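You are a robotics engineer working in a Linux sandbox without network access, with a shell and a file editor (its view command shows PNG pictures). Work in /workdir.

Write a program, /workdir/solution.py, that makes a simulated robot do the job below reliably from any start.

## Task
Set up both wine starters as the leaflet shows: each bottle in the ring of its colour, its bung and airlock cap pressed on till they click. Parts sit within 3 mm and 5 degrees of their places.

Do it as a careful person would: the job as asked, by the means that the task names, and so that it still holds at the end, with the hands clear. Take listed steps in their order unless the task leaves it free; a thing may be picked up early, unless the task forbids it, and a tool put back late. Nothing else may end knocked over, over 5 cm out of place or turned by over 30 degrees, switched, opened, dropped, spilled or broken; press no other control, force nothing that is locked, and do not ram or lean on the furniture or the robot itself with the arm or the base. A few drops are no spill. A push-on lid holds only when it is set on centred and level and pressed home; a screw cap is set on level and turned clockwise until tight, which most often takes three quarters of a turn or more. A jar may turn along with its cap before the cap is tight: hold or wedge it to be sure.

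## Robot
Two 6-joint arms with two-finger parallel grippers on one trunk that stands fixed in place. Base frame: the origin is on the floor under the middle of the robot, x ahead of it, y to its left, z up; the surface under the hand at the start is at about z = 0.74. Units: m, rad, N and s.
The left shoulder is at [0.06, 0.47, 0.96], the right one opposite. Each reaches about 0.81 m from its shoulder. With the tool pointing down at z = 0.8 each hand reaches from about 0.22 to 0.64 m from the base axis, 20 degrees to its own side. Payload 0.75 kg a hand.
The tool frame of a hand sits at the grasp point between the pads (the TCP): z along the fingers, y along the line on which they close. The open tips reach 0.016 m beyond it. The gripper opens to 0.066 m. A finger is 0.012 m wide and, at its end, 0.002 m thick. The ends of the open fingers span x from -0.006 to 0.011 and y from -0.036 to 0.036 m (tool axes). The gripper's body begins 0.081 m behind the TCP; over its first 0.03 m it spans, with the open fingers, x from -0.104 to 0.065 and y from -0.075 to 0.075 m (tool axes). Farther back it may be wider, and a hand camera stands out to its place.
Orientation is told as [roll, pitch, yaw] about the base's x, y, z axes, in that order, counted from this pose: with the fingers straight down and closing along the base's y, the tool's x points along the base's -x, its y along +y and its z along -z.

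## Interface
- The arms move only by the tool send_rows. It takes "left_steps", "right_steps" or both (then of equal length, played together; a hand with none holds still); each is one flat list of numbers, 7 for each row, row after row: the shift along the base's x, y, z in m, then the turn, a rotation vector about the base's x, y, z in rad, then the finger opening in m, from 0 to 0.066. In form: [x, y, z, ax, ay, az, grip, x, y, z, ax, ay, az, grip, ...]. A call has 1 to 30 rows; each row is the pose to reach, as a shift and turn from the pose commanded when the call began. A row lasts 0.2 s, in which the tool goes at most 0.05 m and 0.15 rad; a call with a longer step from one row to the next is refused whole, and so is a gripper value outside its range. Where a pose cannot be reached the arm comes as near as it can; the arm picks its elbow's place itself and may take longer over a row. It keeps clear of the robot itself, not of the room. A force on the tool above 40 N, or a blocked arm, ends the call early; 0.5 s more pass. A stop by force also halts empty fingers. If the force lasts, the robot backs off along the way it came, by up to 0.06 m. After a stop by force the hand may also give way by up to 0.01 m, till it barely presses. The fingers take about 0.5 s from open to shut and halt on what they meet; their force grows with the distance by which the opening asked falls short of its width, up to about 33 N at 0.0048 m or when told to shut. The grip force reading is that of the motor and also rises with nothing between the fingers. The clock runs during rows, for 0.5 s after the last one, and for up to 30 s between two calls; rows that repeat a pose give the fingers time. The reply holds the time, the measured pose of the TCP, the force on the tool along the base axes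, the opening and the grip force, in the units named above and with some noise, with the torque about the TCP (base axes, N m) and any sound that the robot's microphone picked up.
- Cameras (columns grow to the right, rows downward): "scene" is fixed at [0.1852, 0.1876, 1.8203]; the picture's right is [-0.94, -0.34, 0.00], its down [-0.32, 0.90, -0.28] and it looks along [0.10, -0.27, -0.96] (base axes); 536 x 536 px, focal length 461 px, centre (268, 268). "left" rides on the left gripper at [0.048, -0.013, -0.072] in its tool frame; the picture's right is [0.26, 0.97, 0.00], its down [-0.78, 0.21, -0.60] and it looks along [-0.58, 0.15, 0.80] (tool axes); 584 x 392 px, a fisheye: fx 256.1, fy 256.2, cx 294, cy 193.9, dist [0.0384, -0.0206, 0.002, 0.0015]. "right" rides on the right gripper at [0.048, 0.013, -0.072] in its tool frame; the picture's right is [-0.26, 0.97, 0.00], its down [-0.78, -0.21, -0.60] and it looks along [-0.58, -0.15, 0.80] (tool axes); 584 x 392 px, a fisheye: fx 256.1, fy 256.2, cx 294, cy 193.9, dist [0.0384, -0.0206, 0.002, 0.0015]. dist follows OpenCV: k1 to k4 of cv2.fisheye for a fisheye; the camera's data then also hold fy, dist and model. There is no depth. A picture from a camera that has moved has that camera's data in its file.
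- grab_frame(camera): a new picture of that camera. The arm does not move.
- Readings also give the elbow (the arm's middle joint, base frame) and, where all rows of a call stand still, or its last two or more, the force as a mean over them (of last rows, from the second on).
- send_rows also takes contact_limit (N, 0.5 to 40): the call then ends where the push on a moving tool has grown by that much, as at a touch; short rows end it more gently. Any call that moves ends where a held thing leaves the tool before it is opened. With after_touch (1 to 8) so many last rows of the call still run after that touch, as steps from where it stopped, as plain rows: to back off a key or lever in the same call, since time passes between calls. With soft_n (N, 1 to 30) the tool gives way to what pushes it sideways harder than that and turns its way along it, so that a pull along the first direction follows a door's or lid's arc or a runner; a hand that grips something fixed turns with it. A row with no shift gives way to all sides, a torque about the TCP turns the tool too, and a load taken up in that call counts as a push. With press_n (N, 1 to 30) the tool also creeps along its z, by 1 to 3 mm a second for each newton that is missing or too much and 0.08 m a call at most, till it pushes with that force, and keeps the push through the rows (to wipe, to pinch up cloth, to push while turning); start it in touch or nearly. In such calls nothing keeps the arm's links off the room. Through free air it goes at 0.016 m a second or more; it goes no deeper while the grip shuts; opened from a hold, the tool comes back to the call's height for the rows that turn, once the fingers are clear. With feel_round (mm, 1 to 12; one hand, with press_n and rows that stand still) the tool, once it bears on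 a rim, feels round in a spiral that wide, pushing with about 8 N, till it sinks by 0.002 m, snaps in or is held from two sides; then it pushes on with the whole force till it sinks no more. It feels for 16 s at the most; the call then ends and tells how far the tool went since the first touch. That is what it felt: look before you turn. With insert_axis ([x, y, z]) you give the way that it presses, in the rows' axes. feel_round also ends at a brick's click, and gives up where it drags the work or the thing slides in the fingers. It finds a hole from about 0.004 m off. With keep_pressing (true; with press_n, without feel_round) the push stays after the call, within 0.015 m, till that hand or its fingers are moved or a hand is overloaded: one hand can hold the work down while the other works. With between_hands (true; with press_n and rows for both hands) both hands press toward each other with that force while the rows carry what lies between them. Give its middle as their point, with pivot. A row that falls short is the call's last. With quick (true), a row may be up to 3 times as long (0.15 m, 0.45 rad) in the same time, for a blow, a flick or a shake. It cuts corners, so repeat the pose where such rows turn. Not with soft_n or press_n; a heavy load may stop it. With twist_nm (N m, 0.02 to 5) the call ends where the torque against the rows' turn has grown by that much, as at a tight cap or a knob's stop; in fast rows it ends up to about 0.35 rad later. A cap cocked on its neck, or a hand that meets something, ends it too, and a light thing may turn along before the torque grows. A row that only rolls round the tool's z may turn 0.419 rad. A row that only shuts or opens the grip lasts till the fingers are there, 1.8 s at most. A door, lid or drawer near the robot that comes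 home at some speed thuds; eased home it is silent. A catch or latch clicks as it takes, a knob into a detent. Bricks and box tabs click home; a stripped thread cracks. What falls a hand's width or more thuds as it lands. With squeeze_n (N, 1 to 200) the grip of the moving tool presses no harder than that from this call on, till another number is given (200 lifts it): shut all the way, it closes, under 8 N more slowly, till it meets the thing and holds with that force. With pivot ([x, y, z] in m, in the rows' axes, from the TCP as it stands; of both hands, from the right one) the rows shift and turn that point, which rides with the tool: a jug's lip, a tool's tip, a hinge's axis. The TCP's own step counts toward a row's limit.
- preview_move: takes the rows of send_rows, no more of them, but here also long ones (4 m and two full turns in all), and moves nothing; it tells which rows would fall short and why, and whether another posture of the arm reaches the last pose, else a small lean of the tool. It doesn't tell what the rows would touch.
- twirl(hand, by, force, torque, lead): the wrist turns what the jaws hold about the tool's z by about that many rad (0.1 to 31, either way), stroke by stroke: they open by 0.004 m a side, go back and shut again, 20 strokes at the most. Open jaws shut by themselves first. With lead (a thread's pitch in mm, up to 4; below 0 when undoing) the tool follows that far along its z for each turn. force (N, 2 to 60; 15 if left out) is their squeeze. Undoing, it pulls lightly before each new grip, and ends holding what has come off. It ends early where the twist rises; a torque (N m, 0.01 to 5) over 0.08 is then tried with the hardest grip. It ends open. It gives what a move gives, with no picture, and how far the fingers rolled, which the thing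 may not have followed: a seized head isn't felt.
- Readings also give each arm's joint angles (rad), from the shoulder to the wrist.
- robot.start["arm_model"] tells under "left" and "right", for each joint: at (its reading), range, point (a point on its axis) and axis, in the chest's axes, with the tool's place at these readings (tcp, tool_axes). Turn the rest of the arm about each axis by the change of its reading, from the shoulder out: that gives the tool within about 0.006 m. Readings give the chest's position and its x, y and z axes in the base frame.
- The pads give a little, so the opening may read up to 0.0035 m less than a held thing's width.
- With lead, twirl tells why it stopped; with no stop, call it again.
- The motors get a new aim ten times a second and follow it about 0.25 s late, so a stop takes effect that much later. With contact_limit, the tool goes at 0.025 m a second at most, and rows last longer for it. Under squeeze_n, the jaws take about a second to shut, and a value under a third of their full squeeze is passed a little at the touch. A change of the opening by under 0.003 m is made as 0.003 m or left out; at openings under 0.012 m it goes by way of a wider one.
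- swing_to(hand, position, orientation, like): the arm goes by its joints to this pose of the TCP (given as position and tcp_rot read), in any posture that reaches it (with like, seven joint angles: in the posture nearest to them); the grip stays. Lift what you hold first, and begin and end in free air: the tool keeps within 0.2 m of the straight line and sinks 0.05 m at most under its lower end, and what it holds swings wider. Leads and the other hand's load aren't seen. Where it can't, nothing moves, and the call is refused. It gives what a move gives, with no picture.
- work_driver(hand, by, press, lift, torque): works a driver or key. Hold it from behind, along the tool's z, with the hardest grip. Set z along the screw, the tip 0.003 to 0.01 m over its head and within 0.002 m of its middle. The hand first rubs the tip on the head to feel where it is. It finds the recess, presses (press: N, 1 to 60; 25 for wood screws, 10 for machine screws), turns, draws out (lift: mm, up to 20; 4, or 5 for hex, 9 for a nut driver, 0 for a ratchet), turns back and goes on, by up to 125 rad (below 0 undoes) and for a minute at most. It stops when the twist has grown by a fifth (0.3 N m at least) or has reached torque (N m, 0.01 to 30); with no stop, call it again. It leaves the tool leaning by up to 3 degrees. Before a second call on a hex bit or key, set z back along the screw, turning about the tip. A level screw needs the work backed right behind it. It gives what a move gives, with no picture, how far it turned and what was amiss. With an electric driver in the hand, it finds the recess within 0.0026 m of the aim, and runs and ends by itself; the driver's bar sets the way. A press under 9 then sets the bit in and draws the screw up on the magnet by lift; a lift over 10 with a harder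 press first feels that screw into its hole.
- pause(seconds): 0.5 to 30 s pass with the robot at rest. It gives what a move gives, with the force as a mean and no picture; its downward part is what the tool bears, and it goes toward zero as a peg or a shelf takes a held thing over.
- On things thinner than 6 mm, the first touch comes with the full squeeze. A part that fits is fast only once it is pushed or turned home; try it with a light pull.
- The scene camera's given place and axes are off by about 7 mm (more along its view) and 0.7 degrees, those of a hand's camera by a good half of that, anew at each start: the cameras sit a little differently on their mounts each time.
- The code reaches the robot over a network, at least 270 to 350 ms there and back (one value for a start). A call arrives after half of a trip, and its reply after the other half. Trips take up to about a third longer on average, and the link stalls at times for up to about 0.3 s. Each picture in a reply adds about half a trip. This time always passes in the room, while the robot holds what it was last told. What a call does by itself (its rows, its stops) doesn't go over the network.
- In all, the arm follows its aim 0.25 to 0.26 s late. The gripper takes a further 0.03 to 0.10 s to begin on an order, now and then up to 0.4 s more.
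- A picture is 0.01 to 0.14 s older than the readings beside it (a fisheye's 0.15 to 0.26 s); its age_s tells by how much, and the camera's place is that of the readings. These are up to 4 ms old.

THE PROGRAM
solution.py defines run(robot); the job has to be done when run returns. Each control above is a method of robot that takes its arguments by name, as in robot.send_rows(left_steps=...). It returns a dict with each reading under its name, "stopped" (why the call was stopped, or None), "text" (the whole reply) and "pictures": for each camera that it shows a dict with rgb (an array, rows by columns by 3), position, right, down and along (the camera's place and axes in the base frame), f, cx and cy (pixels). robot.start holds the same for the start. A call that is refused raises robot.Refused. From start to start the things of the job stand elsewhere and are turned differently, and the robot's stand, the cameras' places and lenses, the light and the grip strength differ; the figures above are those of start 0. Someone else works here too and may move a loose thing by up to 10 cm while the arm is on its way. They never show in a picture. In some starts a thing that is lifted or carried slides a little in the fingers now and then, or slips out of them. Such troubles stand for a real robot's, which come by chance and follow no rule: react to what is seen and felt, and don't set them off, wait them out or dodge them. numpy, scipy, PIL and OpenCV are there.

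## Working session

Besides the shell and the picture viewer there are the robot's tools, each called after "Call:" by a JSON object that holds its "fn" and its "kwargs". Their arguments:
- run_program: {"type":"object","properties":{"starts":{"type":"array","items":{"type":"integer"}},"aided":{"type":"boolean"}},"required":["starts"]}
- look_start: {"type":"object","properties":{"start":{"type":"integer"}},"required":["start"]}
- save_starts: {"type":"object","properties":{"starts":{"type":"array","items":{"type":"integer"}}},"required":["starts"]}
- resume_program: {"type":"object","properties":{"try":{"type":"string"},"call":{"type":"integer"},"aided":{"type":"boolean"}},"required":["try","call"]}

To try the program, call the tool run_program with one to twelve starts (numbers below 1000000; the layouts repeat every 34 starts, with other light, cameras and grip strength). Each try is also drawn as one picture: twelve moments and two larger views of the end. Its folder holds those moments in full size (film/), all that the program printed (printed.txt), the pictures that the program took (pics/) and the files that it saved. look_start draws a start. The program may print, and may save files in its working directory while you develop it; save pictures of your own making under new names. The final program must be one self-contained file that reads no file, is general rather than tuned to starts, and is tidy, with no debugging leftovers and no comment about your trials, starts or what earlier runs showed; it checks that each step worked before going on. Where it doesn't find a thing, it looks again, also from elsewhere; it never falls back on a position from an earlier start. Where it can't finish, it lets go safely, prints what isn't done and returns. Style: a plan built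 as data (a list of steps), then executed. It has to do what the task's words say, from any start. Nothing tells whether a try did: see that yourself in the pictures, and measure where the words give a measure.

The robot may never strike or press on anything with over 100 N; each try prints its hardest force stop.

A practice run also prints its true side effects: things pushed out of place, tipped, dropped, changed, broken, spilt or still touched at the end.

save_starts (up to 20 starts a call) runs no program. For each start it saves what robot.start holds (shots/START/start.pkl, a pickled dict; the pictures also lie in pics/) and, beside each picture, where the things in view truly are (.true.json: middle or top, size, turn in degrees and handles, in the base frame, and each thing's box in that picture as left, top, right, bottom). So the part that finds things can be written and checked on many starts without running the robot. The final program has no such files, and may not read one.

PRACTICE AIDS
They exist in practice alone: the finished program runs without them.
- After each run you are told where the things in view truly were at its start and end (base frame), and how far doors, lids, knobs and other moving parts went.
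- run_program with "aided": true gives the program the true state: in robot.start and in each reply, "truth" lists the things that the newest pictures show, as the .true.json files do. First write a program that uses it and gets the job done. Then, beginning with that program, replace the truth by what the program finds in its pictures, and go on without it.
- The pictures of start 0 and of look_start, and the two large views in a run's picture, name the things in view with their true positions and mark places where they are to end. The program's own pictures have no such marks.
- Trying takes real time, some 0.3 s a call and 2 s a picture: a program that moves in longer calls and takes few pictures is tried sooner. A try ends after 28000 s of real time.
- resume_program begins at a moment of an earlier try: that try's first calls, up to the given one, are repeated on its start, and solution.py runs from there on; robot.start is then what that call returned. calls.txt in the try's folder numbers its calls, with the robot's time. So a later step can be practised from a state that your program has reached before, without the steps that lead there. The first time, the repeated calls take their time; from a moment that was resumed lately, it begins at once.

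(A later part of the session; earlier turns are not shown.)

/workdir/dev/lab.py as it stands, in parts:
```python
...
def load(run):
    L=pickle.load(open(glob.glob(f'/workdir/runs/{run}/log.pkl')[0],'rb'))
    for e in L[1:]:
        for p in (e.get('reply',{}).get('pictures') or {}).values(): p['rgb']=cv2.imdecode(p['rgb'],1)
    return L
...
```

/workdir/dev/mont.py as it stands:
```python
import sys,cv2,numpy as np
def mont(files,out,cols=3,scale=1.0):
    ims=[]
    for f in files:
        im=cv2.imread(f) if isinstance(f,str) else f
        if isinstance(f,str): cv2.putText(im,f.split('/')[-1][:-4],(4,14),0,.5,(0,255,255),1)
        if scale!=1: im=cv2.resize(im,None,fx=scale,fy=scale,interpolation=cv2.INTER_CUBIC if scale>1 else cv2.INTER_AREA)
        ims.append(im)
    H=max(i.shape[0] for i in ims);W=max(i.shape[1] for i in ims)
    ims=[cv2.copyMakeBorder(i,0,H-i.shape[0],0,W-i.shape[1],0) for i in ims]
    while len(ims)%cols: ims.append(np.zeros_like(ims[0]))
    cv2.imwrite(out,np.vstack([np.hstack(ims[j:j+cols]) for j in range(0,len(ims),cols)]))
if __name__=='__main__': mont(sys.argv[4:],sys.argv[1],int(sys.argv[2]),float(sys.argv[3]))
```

```bash
cd /workdir; cat src/45_world.py src/50_space.py
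```

```text
# ---------------------------------------------------------------- what stands where

@dataclass(frozen=True)
class Fitting:
    """How a part is held and seated. Heights are of its foot over the foot of the thing below."""
    count: int
    grip: float  # the height on the part at which the pads take it
    width: float  # its width there
    rim: float  # where it meets the rim of its seat
    home: float  # where it ends
    play: float  # how near to the middle it is brought before it is put in
    force: float  # the hardest push that it gets
    clicks: bool = False
    drop: float = 0.0  # how far above home it is let go
    weight: float = 0.0


BOTTLE = Fitting(1, 138 * MM, 39 * MM, 18 * MM, 0.0, 1.0 * MM, 6, weight=4.0)
FITTINGS = {
    "plum bottle": BOTTLE,
    "apple bottle": BOTTLE,
    "bung": Fitting(2, 25 * MM, 36 * MM, 158 * MM, 142 * MM, 0.8 * MM, 34, clicks=True),
    "airlock": Fitting(2, 56 * MM, 34 * MM, 29 * MM, 8 * MM, 0.6 * MM, 20),
    "bell": Fitting(2, 27 * MM, 22 * MM, 78 * MM, 31 * MM, 0.7 * MM, 0, drop=30 * MM),
    "cap": Fitting(2, 9 * MM, 43 * MM, 78 * MM, 68 * MM, 0.6 * MM, 34, clicks=True),
}
PLATFORM = Block(Pose(np.array([-0.13, 0, 0])), box_faces(0.6, 1.3, 0.85))


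def home_pose(name, seat):
    return seat.pose @ Pose(FITTINGS[name].home * UP)


def on_seat(thing, spread, tilt):
    """The freedom of a thing in a ring or on another part."""
    return freedom(thing, [spread] * 3, [tilt, tilt, 0], pivot=thing.middle)


class World:
    """The loose parts, the obstacles, and each ring with the parts that are seated on it."""

    def __init__(self):
        self.stacks = {colour: [] for colour in BANDS.values()}
        self.loose, self.blocks, self.bare = [], [PLATFORM], None

    @property
    def things(self):
        return [thing for stack in self.stacks.values() for thing in stack] + self.loose

    def take_stock(self, views):
        """Find everything anew. What was seated stays so if it is still seen in its place."""
        table, before = TableMap(views), self.stacks
        self.stacks, self.loose, self.blocks = {}, [], [PLATFORM]
        rings = [ring for colour in before for ring in self.find(colour + " ring", 1, table, views)]
        if len(rings) < 2 or abs(norm(rings[0].pose.p - rings[1].pose.p) - 0.14) > 0.012:
            self.stacks = before
            raise Trouble("the board is not to be seen")
        first, second = (ring.pose.p for ring in rings)
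        board = Pose(np.r_[(first + second)[:2] / 2, TABLE], about_z(bearing(second - first)))
        self.blocks += [Block(board, box_faces(0.27, 0.12, BOARD_TOP - TABLE)), *find_furniture(table)]
        self.bare = over_disc(table.layer("table", 0), 0.04)
        for ring, (colour, stack) in zip(rings, before.items()):
            self.stacks[colour] = [ring]
            self.restack(self.stacks[colour], [part.name for part in stack[1:]], views)
        for name, fitting in FITTINGS.items():
            missing = fitting.count - sum(thing.name == name for thing in self.things)
            self.loose += self.find(name, missing, table, views)

    def find(self, name, count, table, views):
        """Up to so many things of a name, those that show best."""
        found, furniture = [], self.blocks[2:]
        for place in candidates(name, table):
            taken = self.things + [thing for _, thing in found] + furniture
            near = nearest_views(place, views, furniture)
            wanted = sum(shown > 1.4 for shown, _ in found) < count
            if wanted and len(near) > 1 and all(other.distance(place + 0.03 * UP) > 0.004 for other in taken):
                shown, thing = identify(name, place, near, self.things)
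                if shown > 1:
                    found.append((shown, thing))
        return [thing for _, thing in sorted(found, key=lambda pair: -pair[0])[:count]]

    def restack(self, stack, names, views):
        for name in names:
            seat = next(thing for thing in reversed(stack) if thing.name != "bell")
            stack.append(Thing(name, home_pose(name, seat)))
        for level_, part in enumerate(stack[1:], 1):
            if part.name != "bell":
                near = nearest_views(part.pose.p, views, count=7)
                if locate(part, on_seat(part, 3 * MM, 1 * DEG), near, self.things) < 0.6:
                    del stack[level_:]
                    break


# ---------------------------------------------------------------- keeping clear

# The hand's body and camera as spheres (x, y, z, radius) in the tool frame, in millimetres.
HAND_BODY = np.array([(x, y, -96, 18) for x in (-20, 20) for y in (-60, -36, -12, 12, 36, 60)]
                     + [(x, y, -96, 18) for x in (-45, -67, -88) for y in (-7, 7)]
                     + [(50, y, -88, 21) for y in (-12, 12)] + [(0, 0, z, 46) for z in (-135, -168, -200)]) * MM
FINGER = np.array([(x, y, 16 - back, 0.5 + back / 25) for back in (0, 7, 15, 25, 37, 51, 67, 83)
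                   for x in (7.3 + 0.25 * back, 3 - 0.05 * back, -1.3 - 0.36 * back)
                   for y in (0.5 + back / 25, 2 + 0.4 * back)]) * MM
ROOM = 25 * MM  # the clearance kept on the way


def spheres(arm, q, gap, held=None):
    """Centres and radii that cover the fingers, the hand, the arm and a held part."""
    tool, _, (shoulder, _, elbow, wrist, _, _) = arm.chain(q + arm.deviation(q))
    local = [(FINGER + [0, gap / 2, 0, 0]) * [1, side, 1, 1] for side in (-1, 1)] + [HAND_BODY]
    if held:
        local.append(np.pad(held.pose @ held.surface, [(0, 0), (0, 1)]))
    local = np.vstack(local)
    links = np.vstack([np.linspace(wrist, elbow, 7), np.linspace(elbow, shoulder, 6)[1:3]])
    return np.vstack([tool @ local[:, :3], links]), np.r_[local[:, 3], np.full(len(links), 0.048)]


def clearances(arm, path, gap, obstacles, held=None):
    """The least distance to the table and to obstacles at each of some joint positions."""
    centres, radii = map(np.array, zip(*(spheres(arm, q, gap, held) for q in path)))
    least = centres[..., 2] - TABLE - radii
    least[:, :2 * len(FINGER)] += 12 * MM  # fingertips may come close to the table
    for obstacle in obstacles:
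        least = np.minimum(least, obstacle.distance(centres) - radii)
    return least.min(1)


class Limb:
    """An arm, at one or more joint positions, as an obstacle for the other."""

    def __init__(self, arm, *path):
        self.centres, self.radii = map(np.concatenate, zip(*(spheres(arm, q, OPEN, arm.held) for q in path or [arm.q])))

    def distance(self, points):
        gaps = cdist(points.reshape(-1, 3), self.centres) - self.radii
        return gaps.min(1).reshape(points.shape[:-1]) - 10 * MM


def raised(arm, q, height):
    """A straight way up to a height, drawn toward the shoulder or away from it as reach demands."""
    start = arm.pose(q)
    if start.p[2] > height - 0.01:
        return []
    for pull in (0, 0.03, -0.03, 0.06, -0.06, 0.1, 0.15):
        shift = (height - start.p[2]) * UP + pull * unit(level(arm.shoulder - start.p))
        path = arm.line(start, start.shifted(shift))
        if path:
            return path
    return None


def sweeps(arm, start, goal):
    """Ways between two joint positions: round the shoulder with the tool steady, then by the joints."""
    count = int(np.abs(goal - start).max() / 0.035) + 3
    ends = [arm.pose(q) for q in (start, goal)]
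    turns = [arm.heading(pose.p) for pose in ends]
    first, last = (pose.turned(about_z(-angle), arm.shoulder) for pose, angle in zip(ends, turns))
    spin = bearing(last.R[:, 1]) - bearing(first.R[:, 1])
    spin = (spin + np.pi) % (2 * np.pi) - np.pi
    lean = rotvec(about_z(-spin) @ last.R @ first.R.T)
    path = [arm.solve(Pose(first.p + share * (last.p - first.p), about_z(share * spin) @ turn(share * lean) @ first.R)
                      .turned(about_z(turns[0] + share * (turns[1] - turns[0])), arm.shoulder))
            for share in np.linspace(0, 1, count)]
    if all(q is not None for q in path) and np.abs(np.diff(path, axis=0)).max() < 0.35:
        yield path[1:]
    yield list(np.linspace(start, goal, count)[1:])


def route(arm, goal, obstacles):
    """The lowest way to joint positions that keeps clear, as legs: up, across and down."""
    best, best_lack = None, np.inf
    for height in np.r_[0, np.arange(0.84, 1.25, 0.04)]:
        up, down = raised(arm, arm.q, height), raised(arm, goal, height)
        if up is None or down is None or (height and not up and not down):
            continue
        for across in sweeps(arm, [arm.q, *up][-1], [goal, *down][-1]):
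            legs = [leg for leg in (up, across, [goal, *down][-2::-1] if down else []) if len(leg)]
            path = [arm.q, *itertools.chain(*legs)]
            poses = [arm.pose(q) for q in path]
            if arm.held and arm.held.name in BANDS and min((pose @ arm.held.pose).axis[2] for pose in poses) < 0.97:
                continue
            clear = clearances(arm, path, arm.gap, obstacles, arm.held)
            gone = np.r_[0, np.cumsum(norm(np.diff([pose.p for pose in poses], axis=0)))]
            wanted = np.minimum(ROOM, np.minimum(clear[0] + 0.1 * gone, clear[-1] + 0.1 * (gone[-1] - gone)))
            lack = (wanted - clear).max()
            if lack < 2 * MM:
                return legs
            if lack < best_lack and np.all(clear > np.minimum(wanted - 4 * MM, 10 * MM)):
                best, best_lack = legs, lack
    if best is None:
        raise Trouble(f"there is no free way for the {arm.side} arm")
    return best


# ---------------------------------------------------------------- choosing holds and outlooks

PAD = np.array([3, 0, 10]) * MM  # the point between the pads where parts are held
BACK_OFF, LIFT = 75 * MM, 35 * MM
# Angles between the fingers and a part's axis, with their cost; beyond 65 degrees a part cannot be seated.
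PITCHES = {35: 0, 44: 0.2, 27: 0.3, 18: 0.8, 55: 0.8, 8: 1.4, 65: 1.4, -5: 2, -25: 2.5, -40: 2.5, -55: 3,
           90: 3, 115: 3, 130: 3, 145: 3, -90: 3, -115: 3, -130: 3, -145: 3}


@dataclass
class Hold:
    cost: float
    arm: Arm
    tool: Pose


def backed(tool, way=BACK_OFF):
    return tool @ Pose(-way * UP)


def opening_for(name):
    return min(FITTINGS[name].width + 22 * MM, OPEN)


def strain(q):
    """A cost for joint positions that are near their ends or twist the wrist."""
    margin = np.minimum(q - JOINTS_LOW, JOINTS_HIGH - q)
    return np.sum(np.maximum(0.25 - margin, 0) ** 2) * 16 + 0.15 * abs(q[3]) + 0.1 * abs(q[5])


def best_hold(arm, name, pose, pitch, obstacles, random):
    """The best way for an arm to hold a part at a pose, with its fingers at a pitch, or None."""
    if norm(pose.p - arm.shoulder) > 0.86:
        return None
    options = []
    for spin in np.arange(0, 360, 12) * DEG:
        axes = pose.R @ tool_axes(spin, pitch * DEG)
        if axes[2, 2] < -0.35 and abs(axes[2, 1]) < 0.25:
            tool = Pose(pose @ (FITTINGS[name].grip * UP) - axes @ PAD, axes)
            path = list(itertools.takewhile(lambda q: q is not None, map(
                arm.solve, (tool, tool.shifted(LIFT * UP), backed(tool), backed(tool, BACK_OFF / 2)))))
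            if len(path) == 4:
                options.append((max(map(strain, path)) + 4 * abs(axes[2, 1]) + random(), tool, path))
    best = None
    for cost, tool, path in sorted(options, key=lambda option: option[0]):
        if best and cost > best.cost:
            break
        clear = clearances(arm, path, opening_for(name), obstacles).min()
        cost += 2.5 * max(1 - clear / ROOM, 0) ** 2 * 2
        if clear > 5 * MM and (not best or cost < best.cost):
            best = Hold(cost, arm, tool)
    return best


def best_move(arms, part, target, obstacles, seated, random):
    """The cheapest pair of holds that takes a part to a target pose in one grip, or None."""
    best, least = None, np.inf
    for (pitch, cost), arm in itertools.product(PITCHES.items(), arms):
        if cost < least - 0.7 and not (seated and abs(pitch) > 65):
            pick = best_hold(arm, part.name, part.pose, pitch, obstacles[0], random)
            place = pick and best_hold(arm, part.name, target, pitch, obstacles[1], random)
            if place and cost + pick.cost + place.cost < least:
                best, least = (pick, place), cost + pick.cost + place.cost
    return best and Move(least, part, target, *best)


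@dataclass
class Move:
    cost: float
    part: Thing
    target: Pose
    pick: Hold
    place: Hold


def outlook(arm, point, across, obstacles, hiding):
    """Joint positions from which an arm's camera sees a point, at an angle to a direction, or None."""
    options = []
    for azimuth, rise, distance, (aside, tip) in itertools.product(
            np.arange(0, 360, 15) * DEG, (24, 36, 50), (0.16, 0.21, 0.27, 0.35), ((0, 16), (-25, 12), (25, 12))):
        sight = about_z(azimuth) @ about_y(rise * DEG)[:, 0]
        crossing = abs(np.cross(unit(level(sight)), across)[2])
        if crossing > 0.55 and sight @ level(point - arm.shoulder) > -0.1:
            cost = 3 * (1 - crossing) + 8 * distance + rise / 40 + abs(aside) / 60
            options.append((cost, point - distance * sight, tool_axes(azimuth + aside * DEG, (90 - rise - tip) * DEG)))
    best, least = None, np.inf
    for cost, eye, axes in sorted(options, key=lambda option: option[0]):
        q = arm.solve(Pose(eye - axes @ arm.mount.p, axes)) if cost < least else None
        if q is not None and cost + strain(q) < least:
            seen = not any(other.pierced(point + [[0, 0, 0.012], [0, 0, -0.012]], eye).any() for other in hiding)
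            if seen and clearances(arm, [q], OPEN, obstacles)[0] > ROOM:
                best, least = q, cost + strain(q)
    return best
```

```bash
cd /workdir; ls . dev runs | head -120; cat dev/rec.py dev/t_survey.py dev/lab.py dev/p1.py dev/x7.py
```

```text
.:
dev
pics
runs
shots
solution.py
src
start0
v

dev:
an1.py
arm1.py
base0.py
c_012_start25.pkl
c_012_start3.pkl
c_013_start0.pkl
c_013_start20.pkl
c_013_start23.pkl
c_013_start29.pkl
c_013_start31.pkl
c_013_start6.pkl
c_013_start7.pkl
c_013_start8.pkl
cal1.py
cal2.py
cal2_007_start19_left.pkl
cal2_007_start19_right.pkl
cal2_007_start24_left.pkl
cal2_007_start24_right.pkl
cal2_007_start42_left.pkl
cal2_007_start42_right.pkl
cal3.py
cal_007_start19.pkl
cal_007_start24.pkl
cal_007_start42.pkl
dims.py
dyn1.py
dyn2.py
dyn3.py
dyn4.py
fing.py
kin0.py
lab.py
lay.py
load.py
mont.py
o1.txt
o2.txt
p1.py
poses.py
rec.py
sag.py
show.py
si.pkl
t_survey.py
vis0.py
w_012_start25.pkl
w_012_start3.pkl
w_013_start0.pkl
w_013_start20.pkl
w_013_start23.pkl
w_013_start29.pkl
w_013_start31.pkl
w_013_start6.pkl
w_013_start7.pkl
w_013_start8.pkl
x1.py
x2.py
x3.py
x4.py
x5.py
x6.py
x7.py
x8.py
x9.py
zoom.py

runs:
002_start1
004_start12
005_start24
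006_start24
007_start19
007_start24
007_start42
008_start19
009_start24
010_start24
011_start24
012_start0
012_start25
012_start3
013_start0
013_start20
013_start23
013_start29
013_start31
013_start6
013_start7
013_start8


# ---- development recorder (not part of the final program)
import pickle as _pickle
_LOG = []
class _Recorder:
    def __init__(self, robot):
        self._r = robot; self.start = robot.start; self.Refused = robot.Refused
        _LOG.append(dict(name='start', reply=dict(robot.start)))
    def __getattr__(self, name):
        def call(**kw):
            try: reply = getattr(self._r, name)(**kw)
            except self.Refused as e:
                _LOG.append(dict(name=name, kw=kw, refused=str(e))); print('REFUSED', name, e); raise
            keep = dict(reply)
            if keep.get('pictures'): keep['pictures'] = {c: dict(p, rgb=cv2.imencode('.png', np.asarray(p['rgb'], np.uint8))[1]) for c, p in keep['pictures'].items()}
            _LOG.append(dict(name=name, kw=kw, reply=keep))
            odd = {k: v for k, v in reply.items() if not k.startswith(('left_', 'right_', 'chest', 'truth', 'pictures', 'text', 'time_s', 'stops so', 'taken', 'head pan')) and 'allow a turn' not in k and v is not None}
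            if odd and name != 'preview_move': print('   !!', len(_LOG) - 1, reply.get('time_s'), str(odd)[:260])
            return reply
        return call
_run = run
def run(robot):
    try: _run(_Recorder(robot))
    finally: _pickle.dump(_LOG, open('log.pkl', 'wb'))
SURVEY = [(0.22, 0.31, 1.0, -0.12), (0.20, -0.05, 0.95, 0.22), (0.37, 0.24, 0.6, 0.08), (0.45, 0.20, 1.05, -0.28), (0.48, 0.19, -0.26, 0.02), (0.41, 0.28, -0.8, -0.38), (0.49, 0.40, -1.2, -0.37)]
def station(arm,x,y,twist,pitch,z=1.06):
    s=np.sign(arm.shoulder[1]); p=np.array([x,y*s,z]); return arm.solve(Pose(p,tool_axes(arm.heading(p)+twist*s,pitch)))
def jmove(arm,q): arm.follow(list(np.linspace(arm.q,q,20)[1:]))
def run(controls):
    robot=Robot(controls); rng=np.random.default_rng(int(controls.start['left_position'][0]*1e4))
    for arm in robot.arms:
        pose=arm.pose()
        q=arm.q.copy()
        while arm.pose(q).p[2]<1.06: q=q+[0,-.02,0,0,.02*(q[4]<2),0]
        jmove(arm,q)
    for arm in robot.arms[::-1]: arm.swing(station(arm,.26,.47,0,0,1.1))
    for arm in robot.arms:
        arm.look()
        for s in SURVEY:
            jmove(arm,station(arm,*s)); _LOG[-1]['aim']=arm.aim; arm.look()
        for k in range(2):
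            q=None
            while q is None: q=station(arm,rng.uniform(.3,.5),rng.uniform(-.05,.25),rng.uniform(-.7,.7),rng.uniform(.4,.75))
            jmove(arm,q); _LOG[-1]['aim']=arm.aim; arm.look()
        jmove(arm,station(arm,.26,.47,0,0,1.1))
    robot.grab_frame(camera='scene')
"""offline access to recorded runs"""
import sys,pickle,glob,numpy as np,cv2,time
sys.path.insert(0,'/workdir/dev')
from mont import mont
np.set_printoptions(precision=2,suppress=True,linewidth=200)
import types
S=types.ModuleType('S'); sys.modules['S']=S
for f in sorted(glob.glob('/workdir/src/*.py')): exec(compile(open(f).read(),f,'exec'),S.__dict__)
def load(run):
    L=pickle.load(open(glob.glob(f'/workdir/runs/{run}/log.pkl')[0],'rb'))
    for e in L[1:]:
        for p in (e.get('reply',{}).get('pictures') or {}).values(): p['rgb']=cv2.imdecode(p['rgb'],1)
    return L
class Fake:
    class Refused(Exception): pass
    def __init__(s,L): s.start=L[0]['reply']
def views(run):
    L=load(run); robot=S.Robot(Fake(L)); V=[]; truth={}
    for i,e in enumerate(L):
        r=e.get('reply') or {}
        if 'left_position' in r: robot.take_in(r)
        for t in r.get('truth') or []:
            if not any(u['name']==t['name'] and np.linalg.norm(np.subtract(u['centre'],t['centre']))<.01 for u in truth.values()): truth[len(truth)]=t
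        if e['name']=='grab_frame' and e['kw']['camera'] in('left','right'):
            c=e['kw']['camera']; a=robot.arms[c=='right']; v=S.View(r['pictures'][c],a); v.index=i; v.truth=r.get('truth'); v.raw=r['pictures'][c]['rgb']; V.append(v)
    return robot,V,list(truth.values()),L
def bgr(v): return np.ascontiguousarray(v.raw[:,:,::-1])
SURVEYS=['012_start25','012_start3']+[f'013_start{i}' for i in(0,6,7,8,20,23,29,31)]
def draw(v,things,others=(),z=3,crop=None,half=60,gain=1.):
    """overlay of outlines; crop around a 3-D point"""
    im=np.clip(v.raw[:,:,::-1]*v.arm.balance[::-1]*gain,0,255).astype(np.uint8); o=np.zeros(2)
    if crop is not None:
        c=v.project(np.array(crop,float)); o=np.round(c-half); im=cv2.getRectSubPix(im,(2*half,2*half),tuple(map(float,o+half-.5)))
    im=cv2.resize(im,None,fx=z,fy=z,interpolation=cv2.INTER_CUBIC)
    for t in things:
        O=S.Outline(t,v,others)
        if not len(O): continue
        w,g=O.edges(1.5)
        for p,a,b in zip(O.pixels,w,g):
            cv2.circle(im,tuple(np.round(((p-o+.5)*z-.5)*16).astype(int)),int(16*max(1,z/3)),(0,255,0) if b>.3 and abs(a)<1.1 else (255,0,255),-1,cv2.LINE_AA,4)
    return im
def true_things(truth):
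    out=[]
    for t in truth:
        n={'bored bung':'bung','airlock':'airlock','airlock bell':'bell','airlock cap':'cap','plum starter bottle':'plum bottle','apple starter bottle':'apple bottle'}.get(t['name']); c=np.array(t['centre'])
        if n:
            th=S.Thing(n,S.Pose(c)); th.pose=S.Pose(c-[0,0,th.height/2]); th.tilt=t['tilt']; out.append(th)
        if t['name']=='bottle board':
            a=np.radians(t['yaw']); d=np.array([np.cos(a),np.sin(a),0])*.07; c=np.r_[c[:2],.754]
            out+=[S.Thing('purple ring',S.Pose(c-d)),S.Thing('yellow ring',S.Pose(c+d))]
    return out
def calibrated(run):
    robot,V,truth,L=views(run); T=true_things(truth)
    for a,(e,p,R,b) in zip(robot.arms,pickle.load(open(f'/workdir/dev/c_{run}.pkl','rb'))): a.errors=e; a.mount=S.Pose(p,R); a.balance=b
    for v in V: v.place()
    return robot,V,T,truth
from lab import *
import json
def layout(i):
    T={}
    for c in('scene','left','right'):
        for t in json.load(open(f'/workdir/shots/{i}/pics/000_{c}.true.json'))['things']: T.setdefault((t['name'],tuple(t['centre'])),t)
    truth=list(T.values()); TT=true_things(truth); W=S.World()
    for u in TT:
        if 'ring' in u.name: W.stacks[u.name.split()[0]]=[u]
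        else:
            if u.tilt>45: a=np.radians([t for t in truth if t['tilt']>45][0]['yaw']); R=S.about_z(a)@S.about_y(np.pi/2); u.pose=S.Pose(u.middle-R[:,2]*u.height/2,R)
            W.loose.append(u)
    for t in truth:
        P=S.Pose(np.r_[t['centre'][:2],.74],S.about_z(np.radians(t['yaw'])))
        if 'board' in t['name']: W.blocks.append(S.Block(P,S.box_faces(.27,.12,.014)))
    for t in truth:
        P=S.Pose(np.r_[t['centre'][:2],.74],S.about_z(np.radians(t['yaw'])))
        if 'block' in t['name']: W.blocks.append(S.Block(P,S.box_faces(.12,.056,.028)))
        if 'leaflet' in t['name']:
            sl=S.unit([.265,0,.0965]); W.blocks.append(S.Block(P@S.Pose(np.array([0,-.0965,0]),S.about_z(np.pi/2)),np.array([[-sl[0],0,sl[2],0],[*sl,.193*sl[0]],[0,1,0,.21],[0,-1,0,.21],[0,0,1,.265]])))
    st=pickle.load(open(f'/workdir/shots/{i}/start.pkl','rb')); robot=S.Robot(Fake([dict(reply=st)]))
    return robot,W
if __name__=='__main__':
  for i in range(int(sys.argv[1]),int(sys.argv[2])):
    robot,W=layout(i); out=[]; t0=time.time()
    for name in('bottle','bung','airlock','bell','cap'):
        cols=['purple','yellow']; best=None
        for col in cols:
            n={'purple':'plum bottle','yellow':'apple bottle'}[col] if name=='bottle' else name
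            st=W.stacks[col]; seat=[t for t in st if t.name!='bell'][-1]; target=S.home_pose(n,seat).shifted(S.FITTINGS[n].drop*S.UP); ms=[]
            parts=sorted([p for p in W.loose if p.name==n],key=lambda p:p.pose.p[1]*np.sign(W.stacks['yellow'][0].pose.p[1]-W.stacks['purple'][0].pose.p[1]))
            if not parts: out.append(n[:4]+':missing'); st.append(S.Thing(n,S.home_pose(n,seat))); continue
            p=parts[0]
            ob=[t for t in W.things if t is not p]+W.blocks
            m=S.best_move(robot.arms,p,target,(ob,[o for o in ob if o not in st[-2:]]),True,lambda:0)
            W.loose.remove(p); st.append(S.Thing(n,S.home_pose(n,seat)))
            if m:
                a=m.pick.arm; o=robot.other(a); q=[a.solve(x) for x in(m.place.tool,m.place.tool.shifted(.035*S.UP),S.backed(m.place.tool))]
                pt=seat.pose@[0,0,seat.height+(.03 if name=='bottle' else .005)]; eye=(m.place.tool@a.mount).p
                ql=S.outlook(o,pt,S.unit(S.level(pt-eye)),W.things+W.blocks+[S.Limb(a,*q)],[t for t in W.things if t not in st]+W.blocks[2:])
                out.append(f"{n[:4]}:{a.side[0]}{np.degrees(S.angle_between(-m.place.tool.axis,S.UP)):.0f}c{m.cost:.1f}"+('/--' if ql is None else f"/{S.norm((o.pose(ql)@o.mount).p-pt)*100:.0f}"))
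            else: out.append(n[:4]+':RELAY')
    print(i,' '.join(out),round(time.time()-t0),flush=True)
from lab import *
for run in (sys.argv[1:] or SURVEYS):
    robot,V,truth,L=views(run); T=true_things(truth); t=time.time()
    vs=V[:8]+V[10:18]
    S.calibrate(robot.arms,vs); t1=time.time()-t
    W=S.World(); W.take_stock(vs)
    pickle.dump([(a.errors,a.mount.p,a.mount.R,a.balance) for a in robot.arms],open(f'/workdir/dev/c_{run}.pkl','wb'))
    pickle.dump(W,open(f'/workdir/dev/w_{run}.pkl','wb'))
    print(run,len(W.things),len(W.blocks),' '.join(f"{w.name[:4]}:{min(S.norm(w.middle-u.middle) for u in T if u.name==w.name)*1e3:.0f}/{S.support(w,S.nearest_views(w.pose.p,vs),W.things):.2f}"+('' if w.pose.axis[2]>.99 else f'/z{w.pose.axis[2]:.2f}') for w in W.things),round(t1,1),round(time.time()-t,1))
```

View /workdir/start0/pics/000_scene.png

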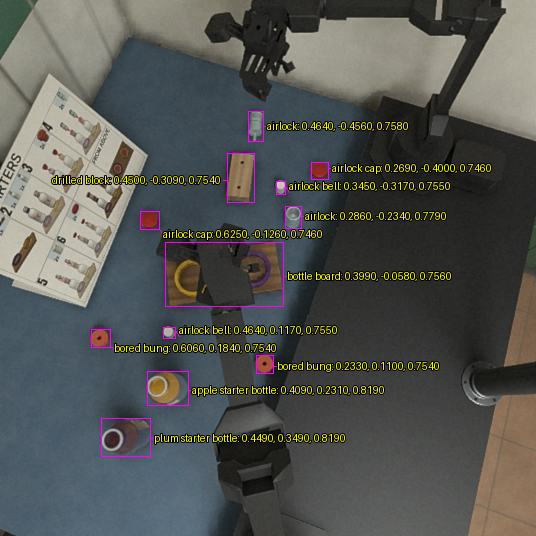

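```bash
cd /workdir; python3 -c "
import json
d=json.load(open('shots/1/pics/000_scene.true.json'))
print({k:v for k,v in d.items() if k!='things'})
for t in d['things']: print(t)
"; ls v | head -80; cat runs/011_start24/calls.txt | head -20; ls runs/011_start24
```

```text
{'time_s': 0.0}
{'name': 'bottle board', 'centre': [0.515, -0.031, 0.756], 'size': [0.27, 0.12, 0.032], 'yaw': -110.0, 'tilt': 0, 'foot_top_z': [0.74, 0.772], 'box': [221, 191, 344, 257]}
{'name': 'plum starter bottle', 'centre': [0.42, 0.267, 0.819], 'size': [0.068, 0.068, 0.158], 'yaw': -11.0, 'tilt': 0, 'foot_top_z': [0.74, 0.898], 'box': [137, 249, 176, 296]}
{'name': 'airlock', 'centre': [0.402, -0.28, 0.779], 'size': [0.035, 0.035, 0.078], 'yaw': 32.0, 'tilt': 0, 'foot_top_z': [0.74, 0.818], 'box': [392, 232, 412, 255]}
{'name': 'airlock bell', 'centre': [0.286, -0.017, 0.755], 'size': [0.022, 0.022, 0.03], 'yaw': 49.0, 'tilt': 0, 'foot_top_z': [0.74, 0.77], 'box': [290, 310, 300, 324]}
{'name': 'apple starter bottle', 'centre': [0.498, 0.403, 0.819], 'size': [0.068, 0.068, 0.158], 'yaw': 25.0, 'tilt': 0, 'foot_top_z': [0.74, 0.898], 'box': [70, 226, 113, 275]}
{'name': 'airlock', 'centre': [0.238, -0.406, 0.779], 'size': [0.035, 0.035, 0.078], 'yaw': 42.0, 'tilt': 0, 'foot_top_z': [0.74, 0.818], 'box': [466, 292, 489, 315]}
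{'name': 'airlock bell', 'centre': [0.267, -0.077, 0.755], 'size': [0.022, 0.022, 0.03], 'yaw': 79.0, 'tilt': 0, 'foot_top_z': [0.74, 0.77], 'box': [318, 314, 329, 327]}
{'name': 'bored bung', 'centre': [0.435, 0.169, 0.754], 'size': [0.039, 0.037, 0.029], 'yaw': -88.0, 'tilt': 0, 'foot_top_z': [0.74, 0.769], 'box': [193, 258, 209, 267]}
{'name': 'airlock cap', 'centre': [0.253, -0.144, 0.746], 'size': [0.043, 0.043, 0.012], 'yaw': 91.0, 'tilt': 0, 'foot_top_z': [0.74, 0.752], 'box': [344, 313, 365, 333]}
{'name': 'bored bung', 'centre': [0.328, 0.206, 0.754], 'size': [0.039, 0.037, 0.029], 'yaw': 88.0, 'tilt': 0, 'foot_top_z': [0.74, 0.769], 'box': [183, 307, 201, 324]}
{'name': 'airlock cap', 'centre': [0.633, -0.305, 0.746], 'size': [0.043, 0.043, 0.012], 'yaw': 149.0, 'tilt': 0, 'foot_top_z': [0.74, 0.752], 'box': [376, 153, 395, 171]}
{'name': 'drilled block', 'centre': [0.485, -0.275, 0.754], 'size': [0.12, 0.056, 0.028], 'yaw': -90.0, 'tilt': 0, 'foot_top_z': [0.74, 0.768], 'box': [360, 202, 417, 235]}
leaf1.png
m.png
sheet0.png
sheet18.png
sheet27.png
sheet9.png
1 2.1 s swing_to
2 4.2 s swing_to
3 9.5 s send_rows
4 12.0 s send_rows
5 13.3 s send_rows
6 14.6 s send_rows
7 15.8 s send_rows
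8 17.2 s send_rows
9 18.5 s send_rows
10 19.8 s send_rows
11 21.1 s send_rows
12 22.5 s send_rows
13 24.6 s send_rows
14 26.7 s send_rows
15 28.8 s send_rows
16 30.9 s send_rows
17 33.0 s send_rows
18 35.1 s send_rows
19 37.3 s send_rows
20 39.4 s send_rows
calls.txt
film
film.png
log.pkl
pics
printed.txt
solution.py
```

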